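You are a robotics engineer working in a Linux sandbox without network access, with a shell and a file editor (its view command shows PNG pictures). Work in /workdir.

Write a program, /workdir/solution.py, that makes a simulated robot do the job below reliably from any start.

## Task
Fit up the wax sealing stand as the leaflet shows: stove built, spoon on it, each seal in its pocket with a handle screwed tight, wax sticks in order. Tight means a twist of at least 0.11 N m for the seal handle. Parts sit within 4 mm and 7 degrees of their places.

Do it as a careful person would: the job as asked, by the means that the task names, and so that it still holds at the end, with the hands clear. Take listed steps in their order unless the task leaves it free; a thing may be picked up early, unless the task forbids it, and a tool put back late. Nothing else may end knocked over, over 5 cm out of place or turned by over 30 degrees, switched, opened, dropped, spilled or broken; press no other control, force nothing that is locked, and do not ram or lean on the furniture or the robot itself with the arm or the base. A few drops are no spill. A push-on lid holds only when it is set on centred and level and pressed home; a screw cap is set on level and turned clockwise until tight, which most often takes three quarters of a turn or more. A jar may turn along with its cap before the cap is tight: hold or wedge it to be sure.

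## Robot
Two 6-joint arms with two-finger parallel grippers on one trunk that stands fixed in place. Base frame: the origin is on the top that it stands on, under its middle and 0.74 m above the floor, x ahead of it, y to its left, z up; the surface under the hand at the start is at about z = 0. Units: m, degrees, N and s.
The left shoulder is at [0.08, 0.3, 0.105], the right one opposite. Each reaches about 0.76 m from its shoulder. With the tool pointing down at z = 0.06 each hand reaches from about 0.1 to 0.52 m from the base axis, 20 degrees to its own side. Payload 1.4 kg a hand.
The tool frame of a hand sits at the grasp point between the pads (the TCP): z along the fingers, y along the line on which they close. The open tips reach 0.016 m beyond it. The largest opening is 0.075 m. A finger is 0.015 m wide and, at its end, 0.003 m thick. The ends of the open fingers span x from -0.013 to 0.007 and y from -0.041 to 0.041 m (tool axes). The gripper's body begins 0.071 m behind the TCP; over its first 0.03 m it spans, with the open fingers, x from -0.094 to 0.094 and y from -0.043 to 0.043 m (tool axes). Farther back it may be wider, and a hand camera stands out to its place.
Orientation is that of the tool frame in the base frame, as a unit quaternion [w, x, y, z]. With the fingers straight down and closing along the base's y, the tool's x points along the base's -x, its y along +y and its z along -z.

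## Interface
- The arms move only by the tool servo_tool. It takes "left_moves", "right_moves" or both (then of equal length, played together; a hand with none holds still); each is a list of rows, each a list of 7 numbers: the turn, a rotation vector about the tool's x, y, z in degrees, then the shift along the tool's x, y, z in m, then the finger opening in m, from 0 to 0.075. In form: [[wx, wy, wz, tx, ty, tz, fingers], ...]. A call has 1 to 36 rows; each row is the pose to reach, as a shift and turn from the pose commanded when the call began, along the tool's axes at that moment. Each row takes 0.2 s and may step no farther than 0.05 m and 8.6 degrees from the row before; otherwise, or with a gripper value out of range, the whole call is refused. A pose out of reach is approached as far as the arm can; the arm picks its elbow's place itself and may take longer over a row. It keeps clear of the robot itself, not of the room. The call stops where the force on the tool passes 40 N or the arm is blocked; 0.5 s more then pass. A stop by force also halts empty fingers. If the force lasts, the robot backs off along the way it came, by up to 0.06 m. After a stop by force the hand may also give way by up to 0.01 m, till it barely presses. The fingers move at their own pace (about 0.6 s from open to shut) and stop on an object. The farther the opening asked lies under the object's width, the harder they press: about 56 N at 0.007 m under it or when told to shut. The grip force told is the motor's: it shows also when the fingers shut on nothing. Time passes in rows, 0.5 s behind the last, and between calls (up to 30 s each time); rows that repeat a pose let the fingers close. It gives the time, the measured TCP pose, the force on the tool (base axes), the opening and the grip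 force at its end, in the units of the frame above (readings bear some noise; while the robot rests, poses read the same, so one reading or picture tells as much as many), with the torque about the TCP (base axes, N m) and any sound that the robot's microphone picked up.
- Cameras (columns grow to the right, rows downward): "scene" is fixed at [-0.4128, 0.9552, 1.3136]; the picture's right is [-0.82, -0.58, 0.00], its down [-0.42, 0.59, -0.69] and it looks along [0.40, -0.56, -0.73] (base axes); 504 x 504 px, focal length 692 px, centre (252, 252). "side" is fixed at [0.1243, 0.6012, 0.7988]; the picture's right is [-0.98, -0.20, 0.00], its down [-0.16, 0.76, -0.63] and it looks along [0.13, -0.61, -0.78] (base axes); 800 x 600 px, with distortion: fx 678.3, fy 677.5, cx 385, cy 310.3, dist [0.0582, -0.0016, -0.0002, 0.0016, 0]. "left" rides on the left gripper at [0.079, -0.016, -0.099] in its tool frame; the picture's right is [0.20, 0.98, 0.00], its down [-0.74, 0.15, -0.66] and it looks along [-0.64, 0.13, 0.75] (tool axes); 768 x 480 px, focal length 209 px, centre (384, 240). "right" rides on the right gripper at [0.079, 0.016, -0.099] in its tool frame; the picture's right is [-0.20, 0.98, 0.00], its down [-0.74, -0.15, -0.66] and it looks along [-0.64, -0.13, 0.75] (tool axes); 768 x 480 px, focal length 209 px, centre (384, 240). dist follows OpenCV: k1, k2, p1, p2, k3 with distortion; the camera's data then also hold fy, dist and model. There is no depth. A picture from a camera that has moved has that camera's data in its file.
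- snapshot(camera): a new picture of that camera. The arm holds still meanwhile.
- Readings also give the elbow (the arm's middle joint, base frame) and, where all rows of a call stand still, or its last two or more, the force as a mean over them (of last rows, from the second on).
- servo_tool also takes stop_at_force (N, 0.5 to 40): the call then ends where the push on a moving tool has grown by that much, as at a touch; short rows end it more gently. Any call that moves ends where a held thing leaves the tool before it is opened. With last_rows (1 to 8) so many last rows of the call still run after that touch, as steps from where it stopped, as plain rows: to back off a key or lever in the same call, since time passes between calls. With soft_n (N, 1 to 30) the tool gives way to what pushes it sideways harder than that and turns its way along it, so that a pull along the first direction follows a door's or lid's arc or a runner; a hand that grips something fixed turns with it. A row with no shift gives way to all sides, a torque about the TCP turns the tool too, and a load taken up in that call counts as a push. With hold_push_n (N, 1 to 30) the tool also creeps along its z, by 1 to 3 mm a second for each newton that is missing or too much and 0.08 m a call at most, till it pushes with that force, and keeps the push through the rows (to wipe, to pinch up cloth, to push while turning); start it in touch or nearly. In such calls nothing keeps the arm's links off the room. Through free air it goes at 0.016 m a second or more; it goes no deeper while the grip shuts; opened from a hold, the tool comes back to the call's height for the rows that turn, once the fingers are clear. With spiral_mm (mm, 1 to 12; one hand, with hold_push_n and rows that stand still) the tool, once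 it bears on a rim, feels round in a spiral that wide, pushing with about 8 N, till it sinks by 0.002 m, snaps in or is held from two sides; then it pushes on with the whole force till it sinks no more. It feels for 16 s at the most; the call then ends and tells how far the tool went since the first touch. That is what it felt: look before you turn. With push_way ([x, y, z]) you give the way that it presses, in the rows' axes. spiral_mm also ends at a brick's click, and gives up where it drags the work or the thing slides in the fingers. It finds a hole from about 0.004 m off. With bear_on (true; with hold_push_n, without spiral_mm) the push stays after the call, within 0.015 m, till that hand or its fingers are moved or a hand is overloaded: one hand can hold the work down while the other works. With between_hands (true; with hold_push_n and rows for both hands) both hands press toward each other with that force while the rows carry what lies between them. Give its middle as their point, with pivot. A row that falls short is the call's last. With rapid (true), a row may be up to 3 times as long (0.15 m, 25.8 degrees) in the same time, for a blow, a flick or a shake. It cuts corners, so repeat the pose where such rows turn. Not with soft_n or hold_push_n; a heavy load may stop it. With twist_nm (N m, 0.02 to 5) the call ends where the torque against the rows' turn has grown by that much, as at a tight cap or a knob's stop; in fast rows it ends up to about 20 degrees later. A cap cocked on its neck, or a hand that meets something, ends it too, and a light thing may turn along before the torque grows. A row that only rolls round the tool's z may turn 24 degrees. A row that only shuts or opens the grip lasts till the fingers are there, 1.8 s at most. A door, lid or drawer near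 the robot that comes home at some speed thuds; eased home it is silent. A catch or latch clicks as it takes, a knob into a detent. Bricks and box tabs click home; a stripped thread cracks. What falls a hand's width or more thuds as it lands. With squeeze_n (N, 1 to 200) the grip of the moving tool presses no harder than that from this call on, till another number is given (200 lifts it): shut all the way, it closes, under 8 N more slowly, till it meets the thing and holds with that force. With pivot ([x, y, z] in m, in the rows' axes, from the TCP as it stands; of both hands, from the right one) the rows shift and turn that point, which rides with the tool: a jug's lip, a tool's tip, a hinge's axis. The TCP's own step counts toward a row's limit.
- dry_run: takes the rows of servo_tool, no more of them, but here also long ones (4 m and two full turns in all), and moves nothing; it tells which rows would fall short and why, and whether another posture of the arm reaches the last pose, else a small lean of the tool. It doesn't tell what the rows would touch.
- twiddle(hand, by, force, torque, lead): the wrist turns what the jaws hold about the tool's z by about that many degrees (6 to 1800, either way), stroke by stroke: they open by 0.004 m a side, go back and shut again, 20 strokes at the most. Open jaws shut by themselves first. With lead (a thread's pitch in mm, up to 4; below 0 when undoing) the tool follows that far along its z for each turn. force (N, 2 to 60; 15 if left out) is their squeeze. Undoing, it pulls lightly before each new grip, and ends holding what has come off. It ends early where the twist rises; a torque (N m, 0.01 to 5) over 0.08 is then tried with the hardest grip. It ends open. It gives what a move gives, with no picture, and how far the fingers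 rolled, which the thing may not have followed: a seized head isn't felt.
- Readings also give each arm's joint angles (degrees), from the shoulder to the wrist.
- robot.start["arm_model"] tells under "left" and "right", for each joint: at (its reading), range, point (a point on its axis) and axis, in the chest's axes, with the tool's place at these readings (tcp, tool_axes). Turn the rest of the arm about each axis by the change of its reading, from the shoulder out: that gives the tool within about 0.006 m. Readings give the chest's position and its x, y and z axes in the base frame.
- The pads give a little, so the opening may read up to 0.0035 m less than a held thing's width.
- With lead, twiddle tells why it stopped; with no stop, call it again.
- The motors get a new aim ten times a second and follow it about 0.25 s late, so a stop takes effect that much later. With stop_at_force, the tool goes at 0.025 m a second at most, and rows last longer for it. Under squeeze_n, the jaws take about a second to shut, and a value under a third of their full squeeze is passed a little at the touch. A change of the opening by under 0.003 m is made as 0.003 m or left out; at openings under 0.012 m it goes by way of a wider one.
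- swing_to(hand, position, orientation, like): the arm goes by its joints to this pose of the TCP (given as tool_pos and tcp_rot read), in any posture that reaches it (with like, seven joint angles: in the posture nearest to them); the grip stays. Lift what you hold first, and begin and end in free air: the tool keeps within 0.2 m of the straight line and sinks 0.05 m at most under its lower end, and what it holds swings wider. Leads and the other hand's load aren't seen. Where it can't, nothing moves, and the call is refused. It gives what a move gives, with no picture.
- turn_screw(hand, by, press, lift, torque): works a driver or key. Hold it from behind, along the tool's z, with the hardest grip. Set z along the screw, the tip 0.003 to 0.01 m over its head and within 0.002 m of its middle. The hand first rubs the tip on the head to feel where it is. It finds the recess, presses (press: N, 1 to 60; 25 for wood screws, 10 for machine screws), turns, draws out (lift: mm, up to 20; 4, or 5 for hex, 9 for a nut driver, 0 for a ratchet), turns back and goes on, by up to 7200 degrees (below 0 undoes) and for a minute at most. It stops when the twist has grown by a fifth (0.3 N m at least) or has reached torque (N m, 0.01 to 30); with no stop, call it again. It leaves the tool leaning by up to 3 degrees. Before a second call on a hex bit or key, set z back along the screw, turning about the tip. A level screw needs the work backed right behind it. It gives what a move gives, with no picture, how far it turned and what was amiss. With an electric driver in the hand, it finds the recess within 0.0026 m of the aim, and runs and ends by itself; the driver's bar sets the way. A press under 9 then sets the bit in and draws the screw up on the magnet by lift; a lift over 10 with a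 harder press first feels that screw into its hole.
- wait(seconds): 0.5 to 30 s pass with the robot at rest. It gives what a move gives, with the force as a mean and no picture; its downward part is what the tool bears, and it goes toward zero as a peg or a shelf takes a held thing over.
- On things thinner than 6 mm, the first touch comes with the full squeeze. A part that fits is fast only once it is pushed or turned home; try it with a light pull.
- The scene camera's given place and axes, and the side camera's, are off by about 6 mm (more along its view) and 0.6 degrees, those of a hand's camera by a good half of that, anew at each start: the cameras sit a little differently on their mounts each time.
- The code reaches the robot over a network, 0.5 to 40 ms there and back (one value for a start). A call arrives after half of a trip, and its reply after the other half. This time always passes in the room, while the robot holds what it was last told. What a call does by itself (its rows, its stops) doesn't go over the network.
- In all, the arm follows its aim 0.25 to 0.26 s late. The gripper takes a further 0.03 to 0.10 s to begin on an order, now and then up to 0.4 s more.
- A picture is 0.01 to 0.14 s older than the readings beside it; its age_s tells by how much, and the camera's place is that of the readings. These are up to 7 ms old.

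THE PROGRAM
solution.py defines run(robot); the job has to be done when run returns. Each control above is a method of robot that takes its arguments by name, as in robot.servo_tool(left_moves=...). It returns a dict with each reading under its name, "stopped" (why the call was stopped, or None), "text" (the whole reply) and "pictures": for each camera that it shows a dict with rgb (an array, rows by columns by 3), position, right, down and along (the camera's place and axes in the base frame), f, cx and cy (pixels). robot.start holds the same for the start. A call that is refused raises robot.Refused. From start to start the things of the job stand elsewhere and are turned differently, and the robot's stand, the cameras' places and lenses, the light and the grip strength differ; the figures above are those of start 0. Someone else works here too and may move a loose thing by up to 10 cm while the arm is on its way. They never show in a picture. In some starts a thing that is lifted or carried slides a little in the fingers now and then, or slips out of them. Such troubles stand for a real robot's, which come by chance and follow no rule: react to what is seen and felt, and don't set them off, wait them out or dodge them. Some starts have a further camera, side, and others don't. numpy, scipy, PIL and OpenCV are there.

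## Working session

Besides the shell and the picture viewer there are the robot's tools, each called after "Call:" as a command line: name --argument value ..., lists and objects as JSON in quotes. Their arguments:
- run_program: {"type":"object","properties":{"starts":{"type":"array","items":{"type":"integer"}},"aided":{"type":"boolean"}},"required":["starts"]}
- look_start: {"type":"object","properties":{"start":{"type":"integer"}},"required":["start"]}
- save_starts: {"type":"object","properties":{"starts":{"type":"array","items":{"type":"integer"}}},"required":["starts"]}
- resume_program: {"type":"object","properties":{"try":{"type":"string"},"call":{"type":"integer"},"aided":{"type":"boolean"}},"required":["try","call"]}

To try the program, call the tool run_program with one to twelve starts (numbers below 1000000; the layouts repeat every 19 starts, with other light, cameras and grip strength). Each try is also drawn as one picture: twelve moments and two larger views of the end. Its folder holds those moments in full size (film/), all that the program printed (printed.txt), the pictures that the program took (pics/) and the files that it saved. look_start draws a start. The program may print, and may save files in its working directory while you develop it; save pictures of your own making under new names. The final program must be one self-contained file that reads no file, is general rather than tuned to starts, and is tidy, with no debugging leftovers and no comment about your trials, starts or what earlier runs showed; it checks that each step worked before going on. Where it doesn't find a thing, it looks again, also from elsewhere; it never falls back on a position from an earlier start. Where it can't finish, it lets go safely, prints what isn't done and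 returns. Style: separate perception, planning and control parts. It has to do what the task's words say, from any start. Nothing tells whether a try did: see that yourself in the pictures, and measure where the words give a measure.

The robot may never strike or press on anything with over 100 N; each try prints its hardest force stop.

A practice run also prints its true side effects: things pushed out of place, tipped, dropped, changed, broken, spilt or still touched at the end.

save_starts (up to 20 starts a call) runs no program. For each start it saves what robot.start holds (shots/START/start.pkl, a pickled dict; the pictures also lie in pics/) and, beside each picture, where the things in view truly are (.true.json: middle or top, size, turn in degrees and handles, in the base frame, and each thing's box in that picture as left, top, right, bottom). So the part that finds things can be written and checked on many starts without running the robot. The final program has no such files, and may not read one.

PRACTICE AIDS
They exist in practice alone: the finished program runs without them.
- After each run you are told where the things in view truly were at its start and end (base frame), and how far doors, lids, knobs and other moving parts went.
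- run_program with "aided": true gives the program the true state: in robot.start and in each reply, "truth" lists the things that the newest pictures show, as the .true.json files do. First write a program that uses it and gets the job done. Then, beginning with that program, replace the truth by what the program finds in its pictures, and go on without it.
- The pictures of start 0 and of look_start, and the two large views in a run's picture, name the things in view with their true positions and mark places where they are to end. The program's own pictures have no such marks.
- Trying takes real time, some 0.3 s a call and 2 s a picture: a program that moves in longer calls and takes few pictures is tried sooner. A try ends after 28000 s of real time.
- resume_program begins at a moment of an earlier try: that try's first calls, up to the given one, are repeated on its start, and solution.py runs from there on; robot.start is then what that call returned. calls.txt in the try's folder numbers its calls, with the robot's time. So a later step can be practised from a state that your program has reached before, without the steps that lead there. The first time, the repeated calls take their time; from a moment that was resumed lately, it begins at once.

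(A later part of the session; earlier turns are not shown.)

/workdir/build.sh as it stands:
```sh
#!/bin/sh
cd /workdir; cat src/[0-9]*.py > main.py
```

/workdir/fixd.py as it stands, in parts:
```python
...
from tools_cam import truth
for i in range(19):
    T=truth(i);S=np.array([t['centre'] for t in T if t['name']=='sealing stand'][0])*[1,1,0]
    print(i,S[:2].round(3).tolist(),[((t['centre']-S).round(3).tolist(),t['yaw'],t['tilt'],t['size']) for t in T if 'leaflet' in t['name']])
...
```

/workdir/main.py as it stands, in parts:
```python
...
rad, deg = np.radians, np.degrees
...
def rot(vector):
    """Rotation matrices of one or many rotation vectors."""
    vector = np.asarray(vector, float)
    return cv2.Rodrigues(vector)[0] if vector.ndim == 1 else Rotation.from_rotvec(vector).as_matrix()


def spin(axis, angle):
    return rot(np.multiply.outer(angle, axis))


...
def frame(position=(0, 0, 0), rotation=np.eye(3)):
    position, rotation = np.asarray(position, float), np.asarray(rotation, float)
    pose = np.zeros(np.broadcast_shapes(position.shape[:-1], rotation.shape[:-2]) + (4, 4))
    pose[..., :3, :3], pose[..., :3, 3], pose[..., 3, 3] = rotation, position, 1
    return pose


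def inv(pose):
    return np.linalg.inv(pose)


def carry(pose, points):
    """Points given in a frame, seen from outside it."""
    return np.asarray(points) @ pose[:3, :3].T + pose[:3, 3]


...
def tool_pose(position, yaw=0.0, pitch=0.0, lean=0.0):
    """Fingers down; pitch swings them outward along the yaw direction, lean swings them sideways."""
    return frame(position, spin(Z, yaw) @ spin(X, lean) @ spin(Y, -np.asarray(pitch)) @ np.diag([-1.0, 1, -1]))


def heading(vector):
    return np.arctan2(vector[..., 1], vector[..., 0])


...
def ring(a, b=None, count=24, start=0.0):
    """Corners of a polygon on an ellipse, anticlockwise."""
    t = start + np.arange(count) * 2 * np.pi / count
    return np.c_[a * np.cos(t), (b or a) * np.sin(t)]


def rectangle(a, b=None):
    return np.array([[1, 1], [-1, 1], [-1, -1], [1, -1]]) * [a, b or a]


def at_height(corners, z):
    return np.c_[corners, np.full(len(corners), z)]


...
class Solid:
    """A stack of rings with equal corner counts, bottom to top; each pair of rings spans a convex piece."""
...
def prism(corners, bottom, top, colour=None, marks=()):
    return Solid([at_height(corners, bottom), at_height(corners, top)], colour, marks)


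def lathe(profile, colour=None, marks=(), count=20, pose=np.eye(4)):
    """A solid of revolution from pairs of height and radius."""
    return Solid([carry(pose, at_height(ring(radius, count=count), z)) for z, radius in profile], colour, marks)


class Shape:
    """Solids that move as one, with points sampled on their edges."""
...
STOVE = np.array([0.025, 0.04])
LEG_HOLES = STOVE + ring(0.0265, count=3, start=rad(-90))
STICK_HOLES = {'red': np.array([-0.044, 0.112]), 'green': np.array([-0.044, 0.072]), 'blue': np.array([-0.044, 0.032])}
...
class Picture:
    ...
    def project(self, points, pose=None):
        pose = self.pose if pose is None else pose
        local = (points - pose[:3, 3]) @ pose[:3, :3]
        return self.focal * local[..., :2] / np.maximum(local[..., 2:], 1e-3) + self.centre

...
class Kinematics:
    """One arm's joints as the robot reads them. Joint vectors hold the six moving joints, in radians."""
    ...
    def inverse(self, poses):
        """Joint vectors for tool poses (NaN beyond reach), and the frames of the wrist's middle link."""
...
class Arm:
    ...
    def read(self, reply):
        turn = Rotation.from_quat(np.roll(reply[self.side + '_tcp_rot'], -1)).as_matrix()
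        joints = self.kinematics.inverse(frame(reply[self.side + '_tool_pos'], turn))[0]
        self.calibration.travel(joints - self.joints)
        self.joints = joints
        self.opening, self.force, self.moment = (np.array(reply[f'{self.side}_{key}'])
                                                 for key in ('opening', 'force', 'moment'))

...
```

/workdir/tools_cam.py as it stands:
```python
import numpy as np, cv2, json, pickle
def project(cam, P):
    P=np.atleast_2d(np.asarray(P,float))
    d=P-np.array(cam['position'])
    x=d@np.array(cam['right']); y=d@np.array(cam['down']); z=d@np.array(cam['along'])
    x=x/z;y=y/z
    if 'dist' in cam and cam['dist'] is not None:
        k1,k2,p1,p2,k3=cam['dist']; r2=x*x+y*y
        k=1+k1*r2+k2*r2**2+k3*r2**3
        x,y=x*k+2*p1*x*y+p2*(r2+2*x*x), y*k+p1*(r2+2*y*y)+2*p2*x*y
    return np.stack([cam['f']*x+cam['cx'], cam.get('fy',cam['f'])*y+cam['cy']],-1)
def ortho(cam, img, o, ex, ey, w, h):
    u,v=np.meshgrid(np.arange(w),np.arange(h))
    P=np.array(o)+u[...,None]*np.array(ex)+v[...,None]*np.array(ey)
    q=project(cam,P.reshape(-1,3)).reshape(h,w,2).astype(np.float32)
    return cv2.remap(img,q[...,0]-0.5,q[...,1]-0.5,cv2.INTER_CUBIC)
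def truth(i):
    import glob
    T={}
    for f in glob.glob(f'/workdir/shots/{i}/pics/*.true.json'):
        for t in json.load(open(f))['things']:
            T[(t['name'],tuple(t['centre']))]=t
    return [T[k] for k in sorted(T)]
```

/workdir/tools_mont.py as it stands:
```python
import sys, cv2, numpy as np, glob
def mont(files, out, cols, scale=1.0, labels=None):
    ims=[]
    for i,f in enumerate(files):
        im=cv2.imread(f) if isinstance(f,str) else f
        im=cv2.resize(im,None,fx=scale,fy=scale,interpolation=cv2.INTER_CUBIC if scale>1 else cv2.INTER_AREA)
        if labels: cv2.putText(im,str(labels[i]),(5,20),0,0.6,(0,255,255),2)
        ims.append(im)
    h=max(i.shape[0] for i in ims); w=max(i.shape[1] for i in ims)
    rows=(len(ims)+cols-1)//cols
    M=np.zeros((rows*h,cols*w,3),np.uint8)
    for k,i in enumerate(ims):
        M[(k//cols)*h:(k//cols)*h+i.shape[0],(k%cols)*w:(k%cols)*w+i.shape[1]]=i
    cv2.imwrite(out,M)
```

View /workdir/tmp/a.png

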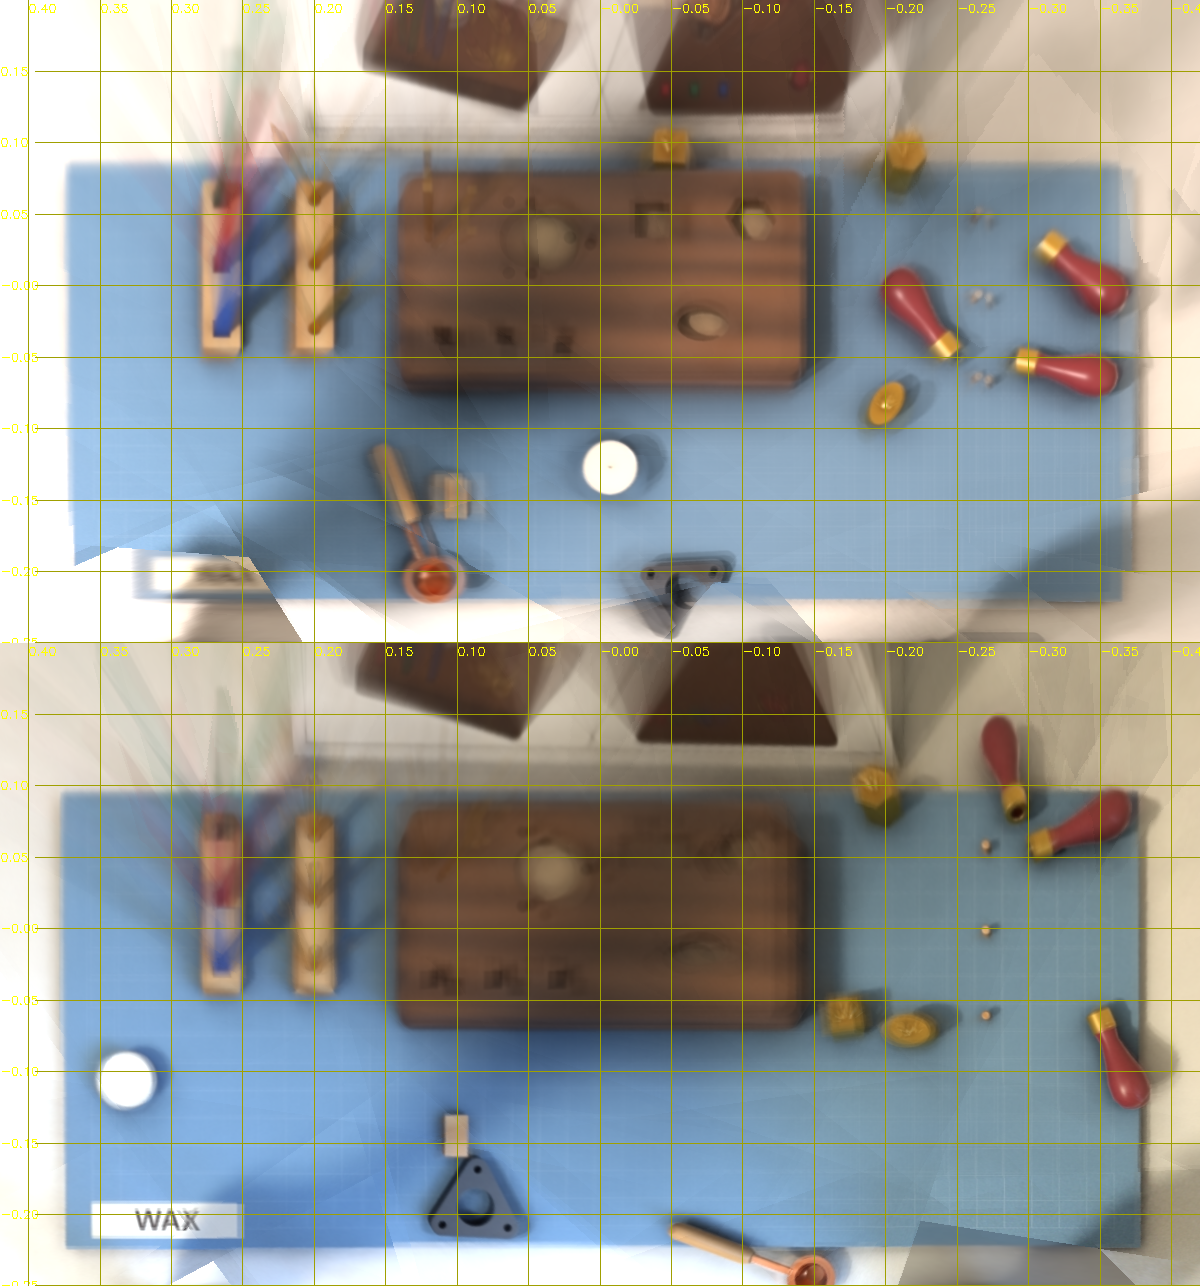

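```bash
cd /workdir; python - <<'EOF'
s=open('fixd.py').read()
a=s.index('for i in range(19)');b=s.index('def box')
s=s[:a]+s[b:]
open('fixd.py','w').write(s)
import pickle,glob,numpy as np,json
for f in sorted(glob.glob('runs/00[5-8]*/log.pkl')):
    L=pickle.load(open(f,'rb'));S=[t['centre'] for t in L[0][2]['truth'] if t['name']=='sealing stand'][0]
    c=[t for n,k,r in L for t in r.get('truth',[]) if 'leaflet' in t['name']]
    if c: print(f,(np.array(c[0]['centre'])-S).round(3),c[0])
for f in glob.glob('shots/*/pics/*.true.json'):
    for t in json.load(open(f))['things']:
        if 'leaflet' in t['name']: print(f,t)
EOF
OMP_NUM_THREADS=1 python fixd.py
```

```text
runs/007_start14/log.pkl [0.219 0.024 0.082] {'name': 'wax sealing stand leaflet', 'centre': [0.626, -0.036, 0.133], 'size': [0.42, 0.193, 0.265], 'yaw': -91.0, 'tilt': 0, 'foot_top_z': [0.0, 0.265]}
shots/13/pics/000_side.true.json {'name': 'wax sealing stand leaflet', 'centre': [0.578, -0.111, 0.133], 'size': [0.42, 0.193, 0.265], 'yaw': -90.0, 'tilt': 0, 'foot_top_z': [0.0, 0.265], 'box': [439, 239, 570, 495]}
shots/13/pics/000_scene.true.json {'name': 'wax sealing stand leaflet', 'centre': [0.578, -0.111, 0.133], 'size': [0.42, 0.193, 0.265], 'yaw': -90.0, 'tilt': 0, 'foot_top_z': [0.0, 0.265], 'box': [106, 0, 346, 182]}
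shots/13/pics/000_right.true.json {'name': 'wax sealing stand leaflet', 'centre': [0.578, -0.111, 0.133], 'size': [0.42, 0.193, 0.265], 'yaw': -90.0, 'tilt': 0, 'foot_top_z': [0.0, 0.265], 'box': [378, 146, 768, 480]}
shots/13/pics/000_left.true.json {'name': 'wax sealing stand leaflet', 'centre': [0.578, -0.111, 0.133], 'size': [0.42, 0.193, 0.265], 'yaw': -90.0, 'tilt': 0, 'foot_top_z': [0.0, 0.265], 'box': [0, 158, 236, 480]}
legrack [-42.92  73.49 186.87 213.18  25.03]
stickrack [-42.8   73.45 251.94 278.35  24.96]
block [-159.79 -129.92   92.13  108.26   14.95]
peg [   2.84   16.03 -269.7   -60.1    -0.03   60.  ]
fork [  2.85  77.22  11.03   2.03  77.43  10.92 120.11]
```

View /workdir/tmp/a.png

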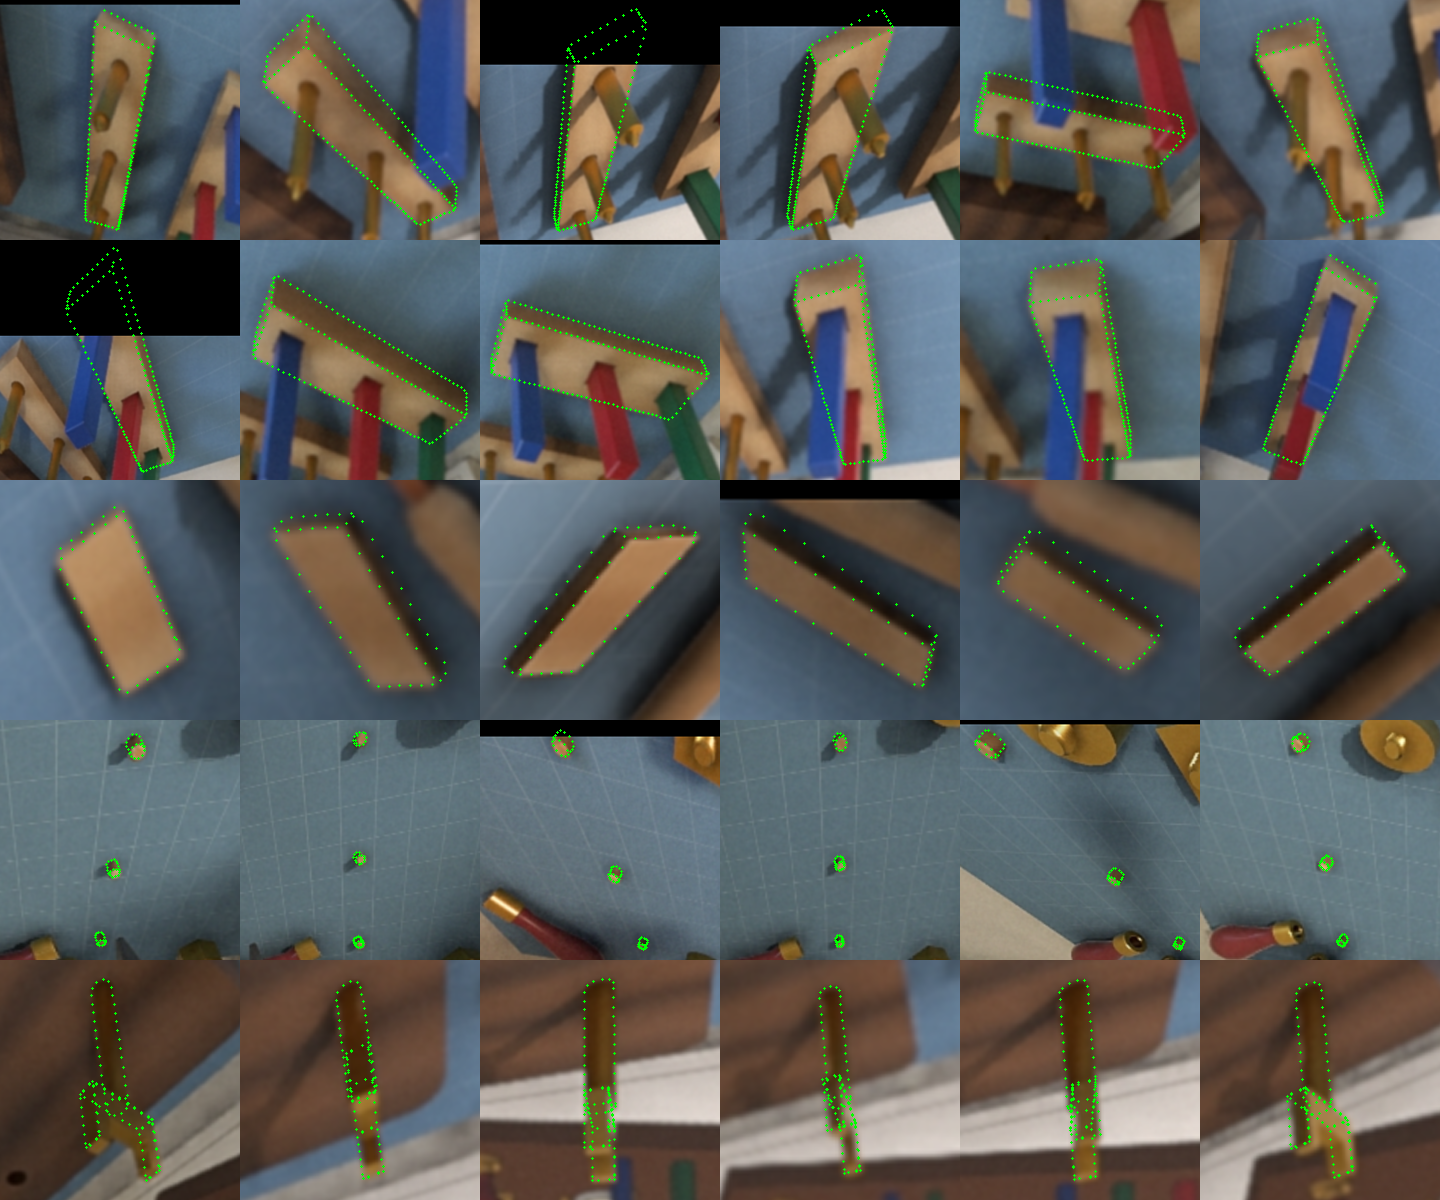

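```bash
cd /workdir
cat > src/10_things.py <<'EOF'
# =========================================================================================== the things of the job

STAND_AHEAD = np.array([0.38, 0.0])  # in the robot's frame: where the search for the stand begins
BOARD_TOP, STAND_TOP, RACK_TOP = 0.009, 0.039, 0.025
BOARD = rectangle(0.165, 0.38) + [-0.06, 0]
STAND = rectangle(0.068, 0.14)
GRID = 0.02
STOVE = np.array([0.025, 0.04])
TRIPOD = ring(0.0265, count=3, start=rad(-90))
STICK_HOLES = {'red': np.array([-0.044, 0.112]), 'green': np.array([-0.044, 0.072]), 'blue': np.array([-0.044, 0.032])}
POCKETS = {'square': np.array([0.036, -0.04]), 'hexagon': np.array([0.036, -0.106]), 'oval': np.array([-0.032, -0.073])}
SEAL_FACES = {'square': rectangle(0.011), 'hexagon': ring(0.0145, count=6, start=rad(30)), 'oval': ring(0.01, 0.0165, 20)}
OPENINGS = ([ring(0.0195) + STOVE] + [1.03 * SEAL_FACES[name] + POCKETS[name] for name in POCKETS]
            + [ring(0.0042, count=8) + STOVE + hole for hole in TRIPOD]
            + [rectangle(0.0058) + hole for hole in STICK_HOLES.values()])
RACK_XS, LEG_RACK_Y, STICK_RACK_Y = (-0.03, 0.015, 0.06), 0.2, 0.265
LYING = frame(rotation=spin(Y, np.pi / 2))

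STAND_SHAPE = Shape(prism(STAND, BOARD_TOP, STAND_TOP),
                    prism(ring(0.003, count=8) + [0.025, 0.12], STAND_TOP, 0.077),
                    prism(rectangle(0.011, 0.003) + [0.025, 0.12], 0.077, 0.083),
                    *[prism(rectangle(0.002, 0.003) + [x, 0.12], 0.083, 0.093) for x in (0.016, 0.034)])
BOARD_SHAPE = Shape(prism(BOARD, 0, BOARD_TOP), prism(rectangle(0.015, 0.008) + [-0.145, 0.1], BOARD_TOP, 0.015),
                    *[prism(rectangle(0.058, 0.013) + [0.015, y], BOARD_TOP, RACK_TOP) for y in (LEG_RACK_Y, STICK_RACK_Y)],
                    *[prism(ring(0.003, count=6) + [x, -0.27], BOARD_TOP, 0.016) for x in (-0.06, 0, 0.06)])
LEAFLET_SHAPE = Shape(Solid([at_height(rectangle(0.002, 0.21) + [0.126 + 0.189 * share, 0], 0.265 * share)
                             for share in np.linspace(0, 1, 40)]))
ROBOT_SHAPE = Shape(prism(ring(0.06, count=12), 0, 0.07), prism(ring(0.03, count=8), 0, 0.5),
                    *[prism(rectangle(0.045, 0.1) + [0.06, y], 0, 0.02) for y in (-0.3, 0.3)],
                    *[prism(ring(0.06, count=8) + [0.065, y], 0, 0.15) for y in (-0.3, 0.3)])

FULL_OPENING = 0.075
# A fingertip's outline as the hand camera sees it, and the finger's hull: tool x, distance outward of the pad, tool z.
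FINGER_OUTLINE = 1e-3 * np.array([[-22.6, -0.4, -6.9], [-3.5, -0.9, 13.9], [6.5, -0.5, 14.9], [7.5, 1.7, 14.2],
                                  [7.6, 6.4, -12.5], [7.7, 16.3, -36.5]])
FINGER_HULLS = [1e-3 * np.array([[-3.5, 0, 14.5], [7.5, 0, 14.8], [7.5, 1.8, 14.4], [7.6, 6.4, -12.5], [7.6, 0, -12.5],
                                 [-27, 0, -12.5]]),
                1e-3 * np.array([[7.6, 6.4, -12.5], [7.6, 0, -12.5], [-27, 0, -12.5], [8, 0, -66], [8, 30, -66],
                                 [-70, 0, -66], [-70, 30, -66]])]


def on_finger(points, side, opening):
    return np.c_[points[:, 0], side * (points[:, 1] + opening / 2), points[:, 2]]


def finger_points(depths):
    """Points on a finger's pad and on its back, at depths along the tool's z."""
    knots = [-0.066, -0.0365, -0.0125, 0.015]
    points = []
    for z in depths:
        rear, thick = np.interp(z, knots, [-0.07, -0.047, -0.027, -0.0035]), np.interp(z, knots, [0.03, 0.0163, 0.0064, 0.002])
        points += [(x, w, z) for x in np.linspace(rear, 0.0076, int((0.0076 - rear) / 0.007) + 2) for w in (0, thick)]
    return np.array(points)


def block_points(low, high, step=0.02):
    axes = [np.linspace(a, b, int((b - a) / step) + 2) for a, b in zip(low, high)]
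    points = np.array(list(itertools.product(*axes)))
    return points[((points == low) | (points == high)).any(1)]


FINGER = finger_points([0.015, 0.01, 0.004, -0.003, -0.0125, -0.023, -0.0365, -0.05])
HAND = np.vstack([block_points([-0.09, -0.052, -0.1], [0.008, 0.052, -0.068]),
                  block_points([-0.074, -0.03, -0.19], [-0.014, 0.03, -0.12], 0.035),
                  block_points([0.065, -0.03, -0.135], [0.11, 0.03, -0.085], 0.025)])
WRIST = block_points([-0.03, -0.03, -0.03], [0.08, 0.03, 0.1], 0.04)


@dataclass
class Grasps:
    tools: np.ndarray  # tool poses in the part's frame
    widths: np.ndarray
    costs: np.ndarray

    def __add__(self, other):
        return Grasps(*(np.concatenate(pair) for pair in zip(vars(self).values(), vars(other).values())))

    def __getitem__(self, index):
        return Grasps(self.tools[index], self.widths[index], self.costs[index])


def pinches(places, width, reach, rise, pitches=range(-20, 41, 10), cost=0.0):
    """Grasps at places whose y is the closing line and whose z is up. The fingertips come down to reach under a place,
    and the pads bear up to rise over it."""
    pad = finger_points(np.linspace(0.015, -0.03, 46))[::2]
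    tools = []
    for pitch in rad(pitches):
        points = carry(tool_pose((0, 0, 0), 0, pitch), pad)
        bearing = points[points[:, 2] <= points[:, 2].min() + reach + rise]
        tools.append(tool_pose((-bearing[:, 0].mean(), 0, -reach - points[:, 2].min()), 0, pitch))
    tools = (np.reshape(places, (-1, 1, 4, 4)) @ np.array(tools)).reshape(-1, 4, 4)
    return Grasps(tools, np.full(len(tools), width), np.full(len(tools), cost))


def turns(count, start=0.0):
    return frame(rotation=spin(Z, start + np.arange(count) * 2 * np.pi / count))


def raised(z):
    return frame((0, 0, z))


def sideways(count, start=0.0):
    """Places on a part that lies on its side, either way round."""
    return turns(count, start)[:, None] @ inv(LYING) @ turns(2)


@dataclass(eq=False)
class Kind:
    """A kind of part. Its frame lies at the middle of its foot, as it stands in the finished stand."""
    name: str
    shape: Shape
    symmetry: np.ndarray  # turns that leave it looking the same
    grasps: Grasps
    rests: list           # its poses on level ground, the usual one first
    squeeze: float = 40

    @property
    def middle(self):
        return (self.shape.corners.min(0) + self.shape.corners.max(0)) / 2


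def resting(shape, *tilts):
    """Poses on the ground z = 0 with the middle over the origin, for turns given as rotation vectors in degrees."""
    middle, rotations = (shape.corners.min(0) + shape.corners.max(0)) / 2, rot(rad(tilts))
    return [frame(np.r_[-(turn @ middle)[:2], -(shape.corners @ turn[2]).min()], turn) for turn in rotations]


def tea_light():
    shape = Shape(lathe([(0, 0.019), (0.0148, 0.019)], 'white', count=28))
    return Kind('tea light', shape, turns(24), pinches(raised(0.01) @ turns(24), 0.038, 0.004, 0.004),
                resting(shape, (0, 0, 0)), 15)


def stove_leg():
    shape = Shape(lathe([(0, 0.004), (0.061, 0.004)], 'brass', count=12),
                  lathe([(0.061, 0.0023), (0.065, 0.002), (0.069, 0.0005)], 'brass', count=8))
    grasps = (pinches(raised(0.05) @ turns(24), 0.008, 0.01, 0.01, range(0, 41, 10))
              + pinches(raised(0.048) @ sideways(24), 0.008, 0.0032, 0.002, range(-40, 1, 10), 0.5))
    return Kind('stove leg', shape, turns(24), grasps, resting(shape, (0, 90, 0)))


def stove_plate():
    corners = np.vstack([corner + 0.0077 * ring(1, count=12, start=heading(corner) - rad(60))[:5] for corner in TRIPOD])
    holes = [ring(0.0132)] + [ring(0.0027, count=8) + corner for corner in TRIPOD]
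    shape = Shape(prism(corners, 0, 0.008, 'black', [(at_height(hole, 0.008), 1) for hole in holes]))
    across = turns(3)[:, None] @ frame((0, -0.0066, 0.004)) @ turns(2)
    return Kind('stove plate', shape, turns(3), pinches(across, 0.055, 0.0032, 0.004, range(-10, 31, 10)),
                resting(shape, (0, 0, 0)))


def seal(name, count, width, start, tip_over):
    shape = Shape(prism(SEAL_FACES[name], 0, 0.018, 'brass'), lathe([(0.018, 0.003), (0.027, 0.003)], 'brass', count=10))
    grasps = (pinches(raised(0.014) @ turns(count, start), width, 0.004, 0.004)
              + pinches(raised(0.023) @ turns(24), 0.006, 0.004, 0.004, range(-10, 31, 10), 0.6))
    return Kind(f'{name} seal', shape, turns(count), grasps, resting(shape, (0, 0, 0), tip_over))


def seal_handle():
    profile = [(14, 7), (18, 6.3), (26, 6.9), (36, 8.9), (46, 11.7), (55, 12.9), (62, 11.9), (67.5, 9), (70.7, 4)]
    shape = Shape(lathe([(0, 0.008), (0.014, 0.008)], 'brass', [(at_height(ring(0.004, count=10), 0), -1)], 16),
                  lathe(1e-3 * np.array(profile), 'maroon', count=16))
    grasps = (pinches(raised(0.055) @ turns(24), 0.026, 0.008, 0.004, range(0, 41, 10))
              + pinches(raised(0.055) @ sideways(24), 0.026, 0.008, 0.004, range(-40, 41, 10)))
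    return Kind('seal handle', shape, turns(24), grasps, resting(shape, (0, 84, 0)))


def melting_spoon():
    shape = Shape(lathe([(0, 0.004), (0.006, 0.0086), (0.012, 0.0107)], 'copper'),
                  lathe([(0.012, 0.017), (0.0135, 0.017)], 'copper', [(at_height(ring(0.0114), 0.0135), 1)]),
                  prism(rectangle(0.015, 0.0025) + [0.03, 0], 0.012, 0.0135, 'copper'),
                  lathe([(0.045, 0.0048), (0.048, 0.006), (0.098, 0.006), (0.102, 0.0036)], 'beech', count=12,
                        pose=raised(0.0117) @ LYING))
    along = frame([(x, 0, 0.0117) for x in (0.056, 0.064)])[:, None, None]
    rolls = frame(rotation=spin(X, rad(np.arange(-40, 41, 10))))[:, None]
    return Kind('melting spoon', shape, turns(1), pinches(along @ rolls @ turns(2), 0.012, 0.005, 0.002),
                resting(shape, (0, 3.4, 0)))


def wax_stick(colour):
    shape = Shape(prism(rectangle(0.0053), 0, 0.09, colour))
    grasps = (pinches(raised(0.076) @ turns(4), 0.011, 0.01, 0.01, range(0, 41, 10))
              + pinches(raised(0.07) @ sideways(4), 0.011, 0.0045, 0.003, range(-40, 1, 10), 0.5))
    return Kind(f'{colour} wax stick', shape, turns(4), grasps, resting(shape, (0, 90, 0)), 25)


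TEA_LIGHT, LEG, PLATE, HANDLE, SPOON = tea_light(), stove_leg(), stove_plate(), seal_handle(), melting_spoon()
SEALS = {'square': seal('square', 4, 0.022, 0, (0, 90, 0)), 'hexagon': seal('hexagon', 6, 0.025, rad(30), (0, 90, 0)),
         'oval': seal('oval', 2, 0.02, rad(90), (0, 90, 0))}
STICKS = {colour: wax_stick(colour) for colour in STICK_HOLES}


@dataclass(eq=False)
class Part:
    kind: Kind
    pose: np.ndarray = None  # in the cell; None while it is held or lost
    seated: bool = False


EOF
sed -i 's/LEG_HOLES/(STOVE+TRIPOD)/' solution.py
./build.sh; cat > t1.py <<'EOF'
from main import *
import pickle
from tools_cam import project
from tools_mont import mont
L=pickle.load(open('runs/005_start0/log.pkl','rb'));s=L[0][2];ims=[]
for i,(n,k,r) in enumerate(L):
    if n=='servo_tool': last=r
    if n=='snapshot' and k['camera']=='side':
        c=r['pictures']['side'];im=np.clip(c['rgb'][...,::-1]*1.6,0,255).astype(np.uint8).copy()
        for h in('right','left'):
            K=Kinematics(s['arm_model'][h],s['chest position']);T=frame(last[h+'_tool_pos'],Rotation.from_quat(np.roll(last[h+'_tcp_rot'],-1)).as_matrix());q,link=K.inverse(T)
            for P,col in((carry(T,HAND),(0,255,0)),(carry(link,WRIST),(0,200,255)),(carry(T,np.vstack([on_finger(FINGER,sd,last[h+'_opening']) for sd in(-1,1)])),(255,0,255))):
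                for p in project(c,P): cv2.circle(im,tuple(int(v) for v in p),1,col,-1)
        for p in project(c,ROBOT_SHAPE.points[::3]): cv2.circle(im,tuple(int(v) for v in p),1,(0,0,255),-1)
        ims.append(im)
mont([ims[i] for i in(0,2,5,7)],'tmp/a.png',2,1)
EOF
time OMP_NUM_THREADS=1 python t1.py
```

```text
real	0m0.566s
user	0m0.400s
sys	0m0.099s
```

View /workdir/tmp/a.png

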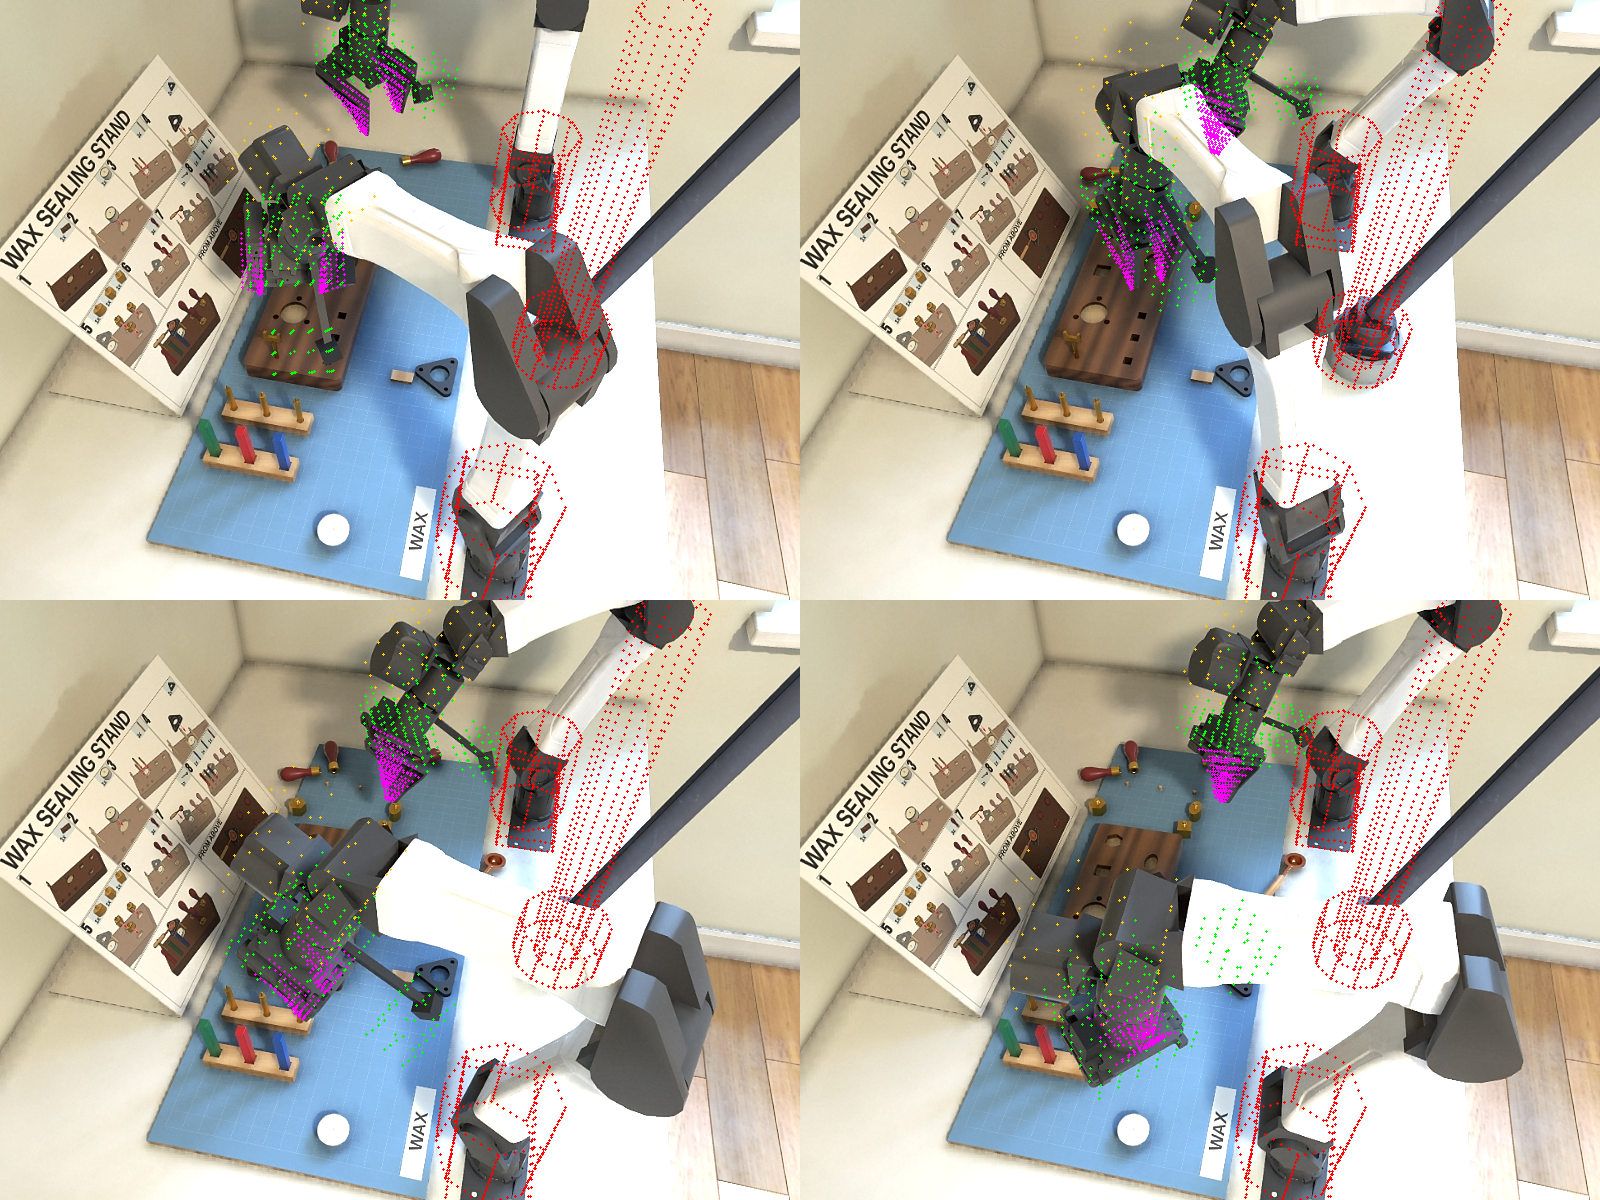

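```bash
cd /workdir; ls; wc -l src/*; cat build.sh
```

```text
__pycache__
ana1.py
ana2.py
ba.py
ba_run.py
build.sh
dev.py
errm.py
errm2.py
fing.py
fing2.py
fixd.py
kin.py
loc0.py
loc_run.py
main.py
mkds.py
orth.py
pics
runs
shots
shp.py
solution.py
src
start0
t1.py
tmp
tools_cam.py
tools_mont.py
xp.py
  117 src/00_head.py
   73 src/05_solid.py
  199 src/10_things.py
  220 src/20_picture.py
   49 src/30_fit.py
  119 src/40_kin.py
  161 src/60_arm.py
  938 total
#!/bin/sh
cd /workdir; cat src/[0-9]*.py > main.py
```

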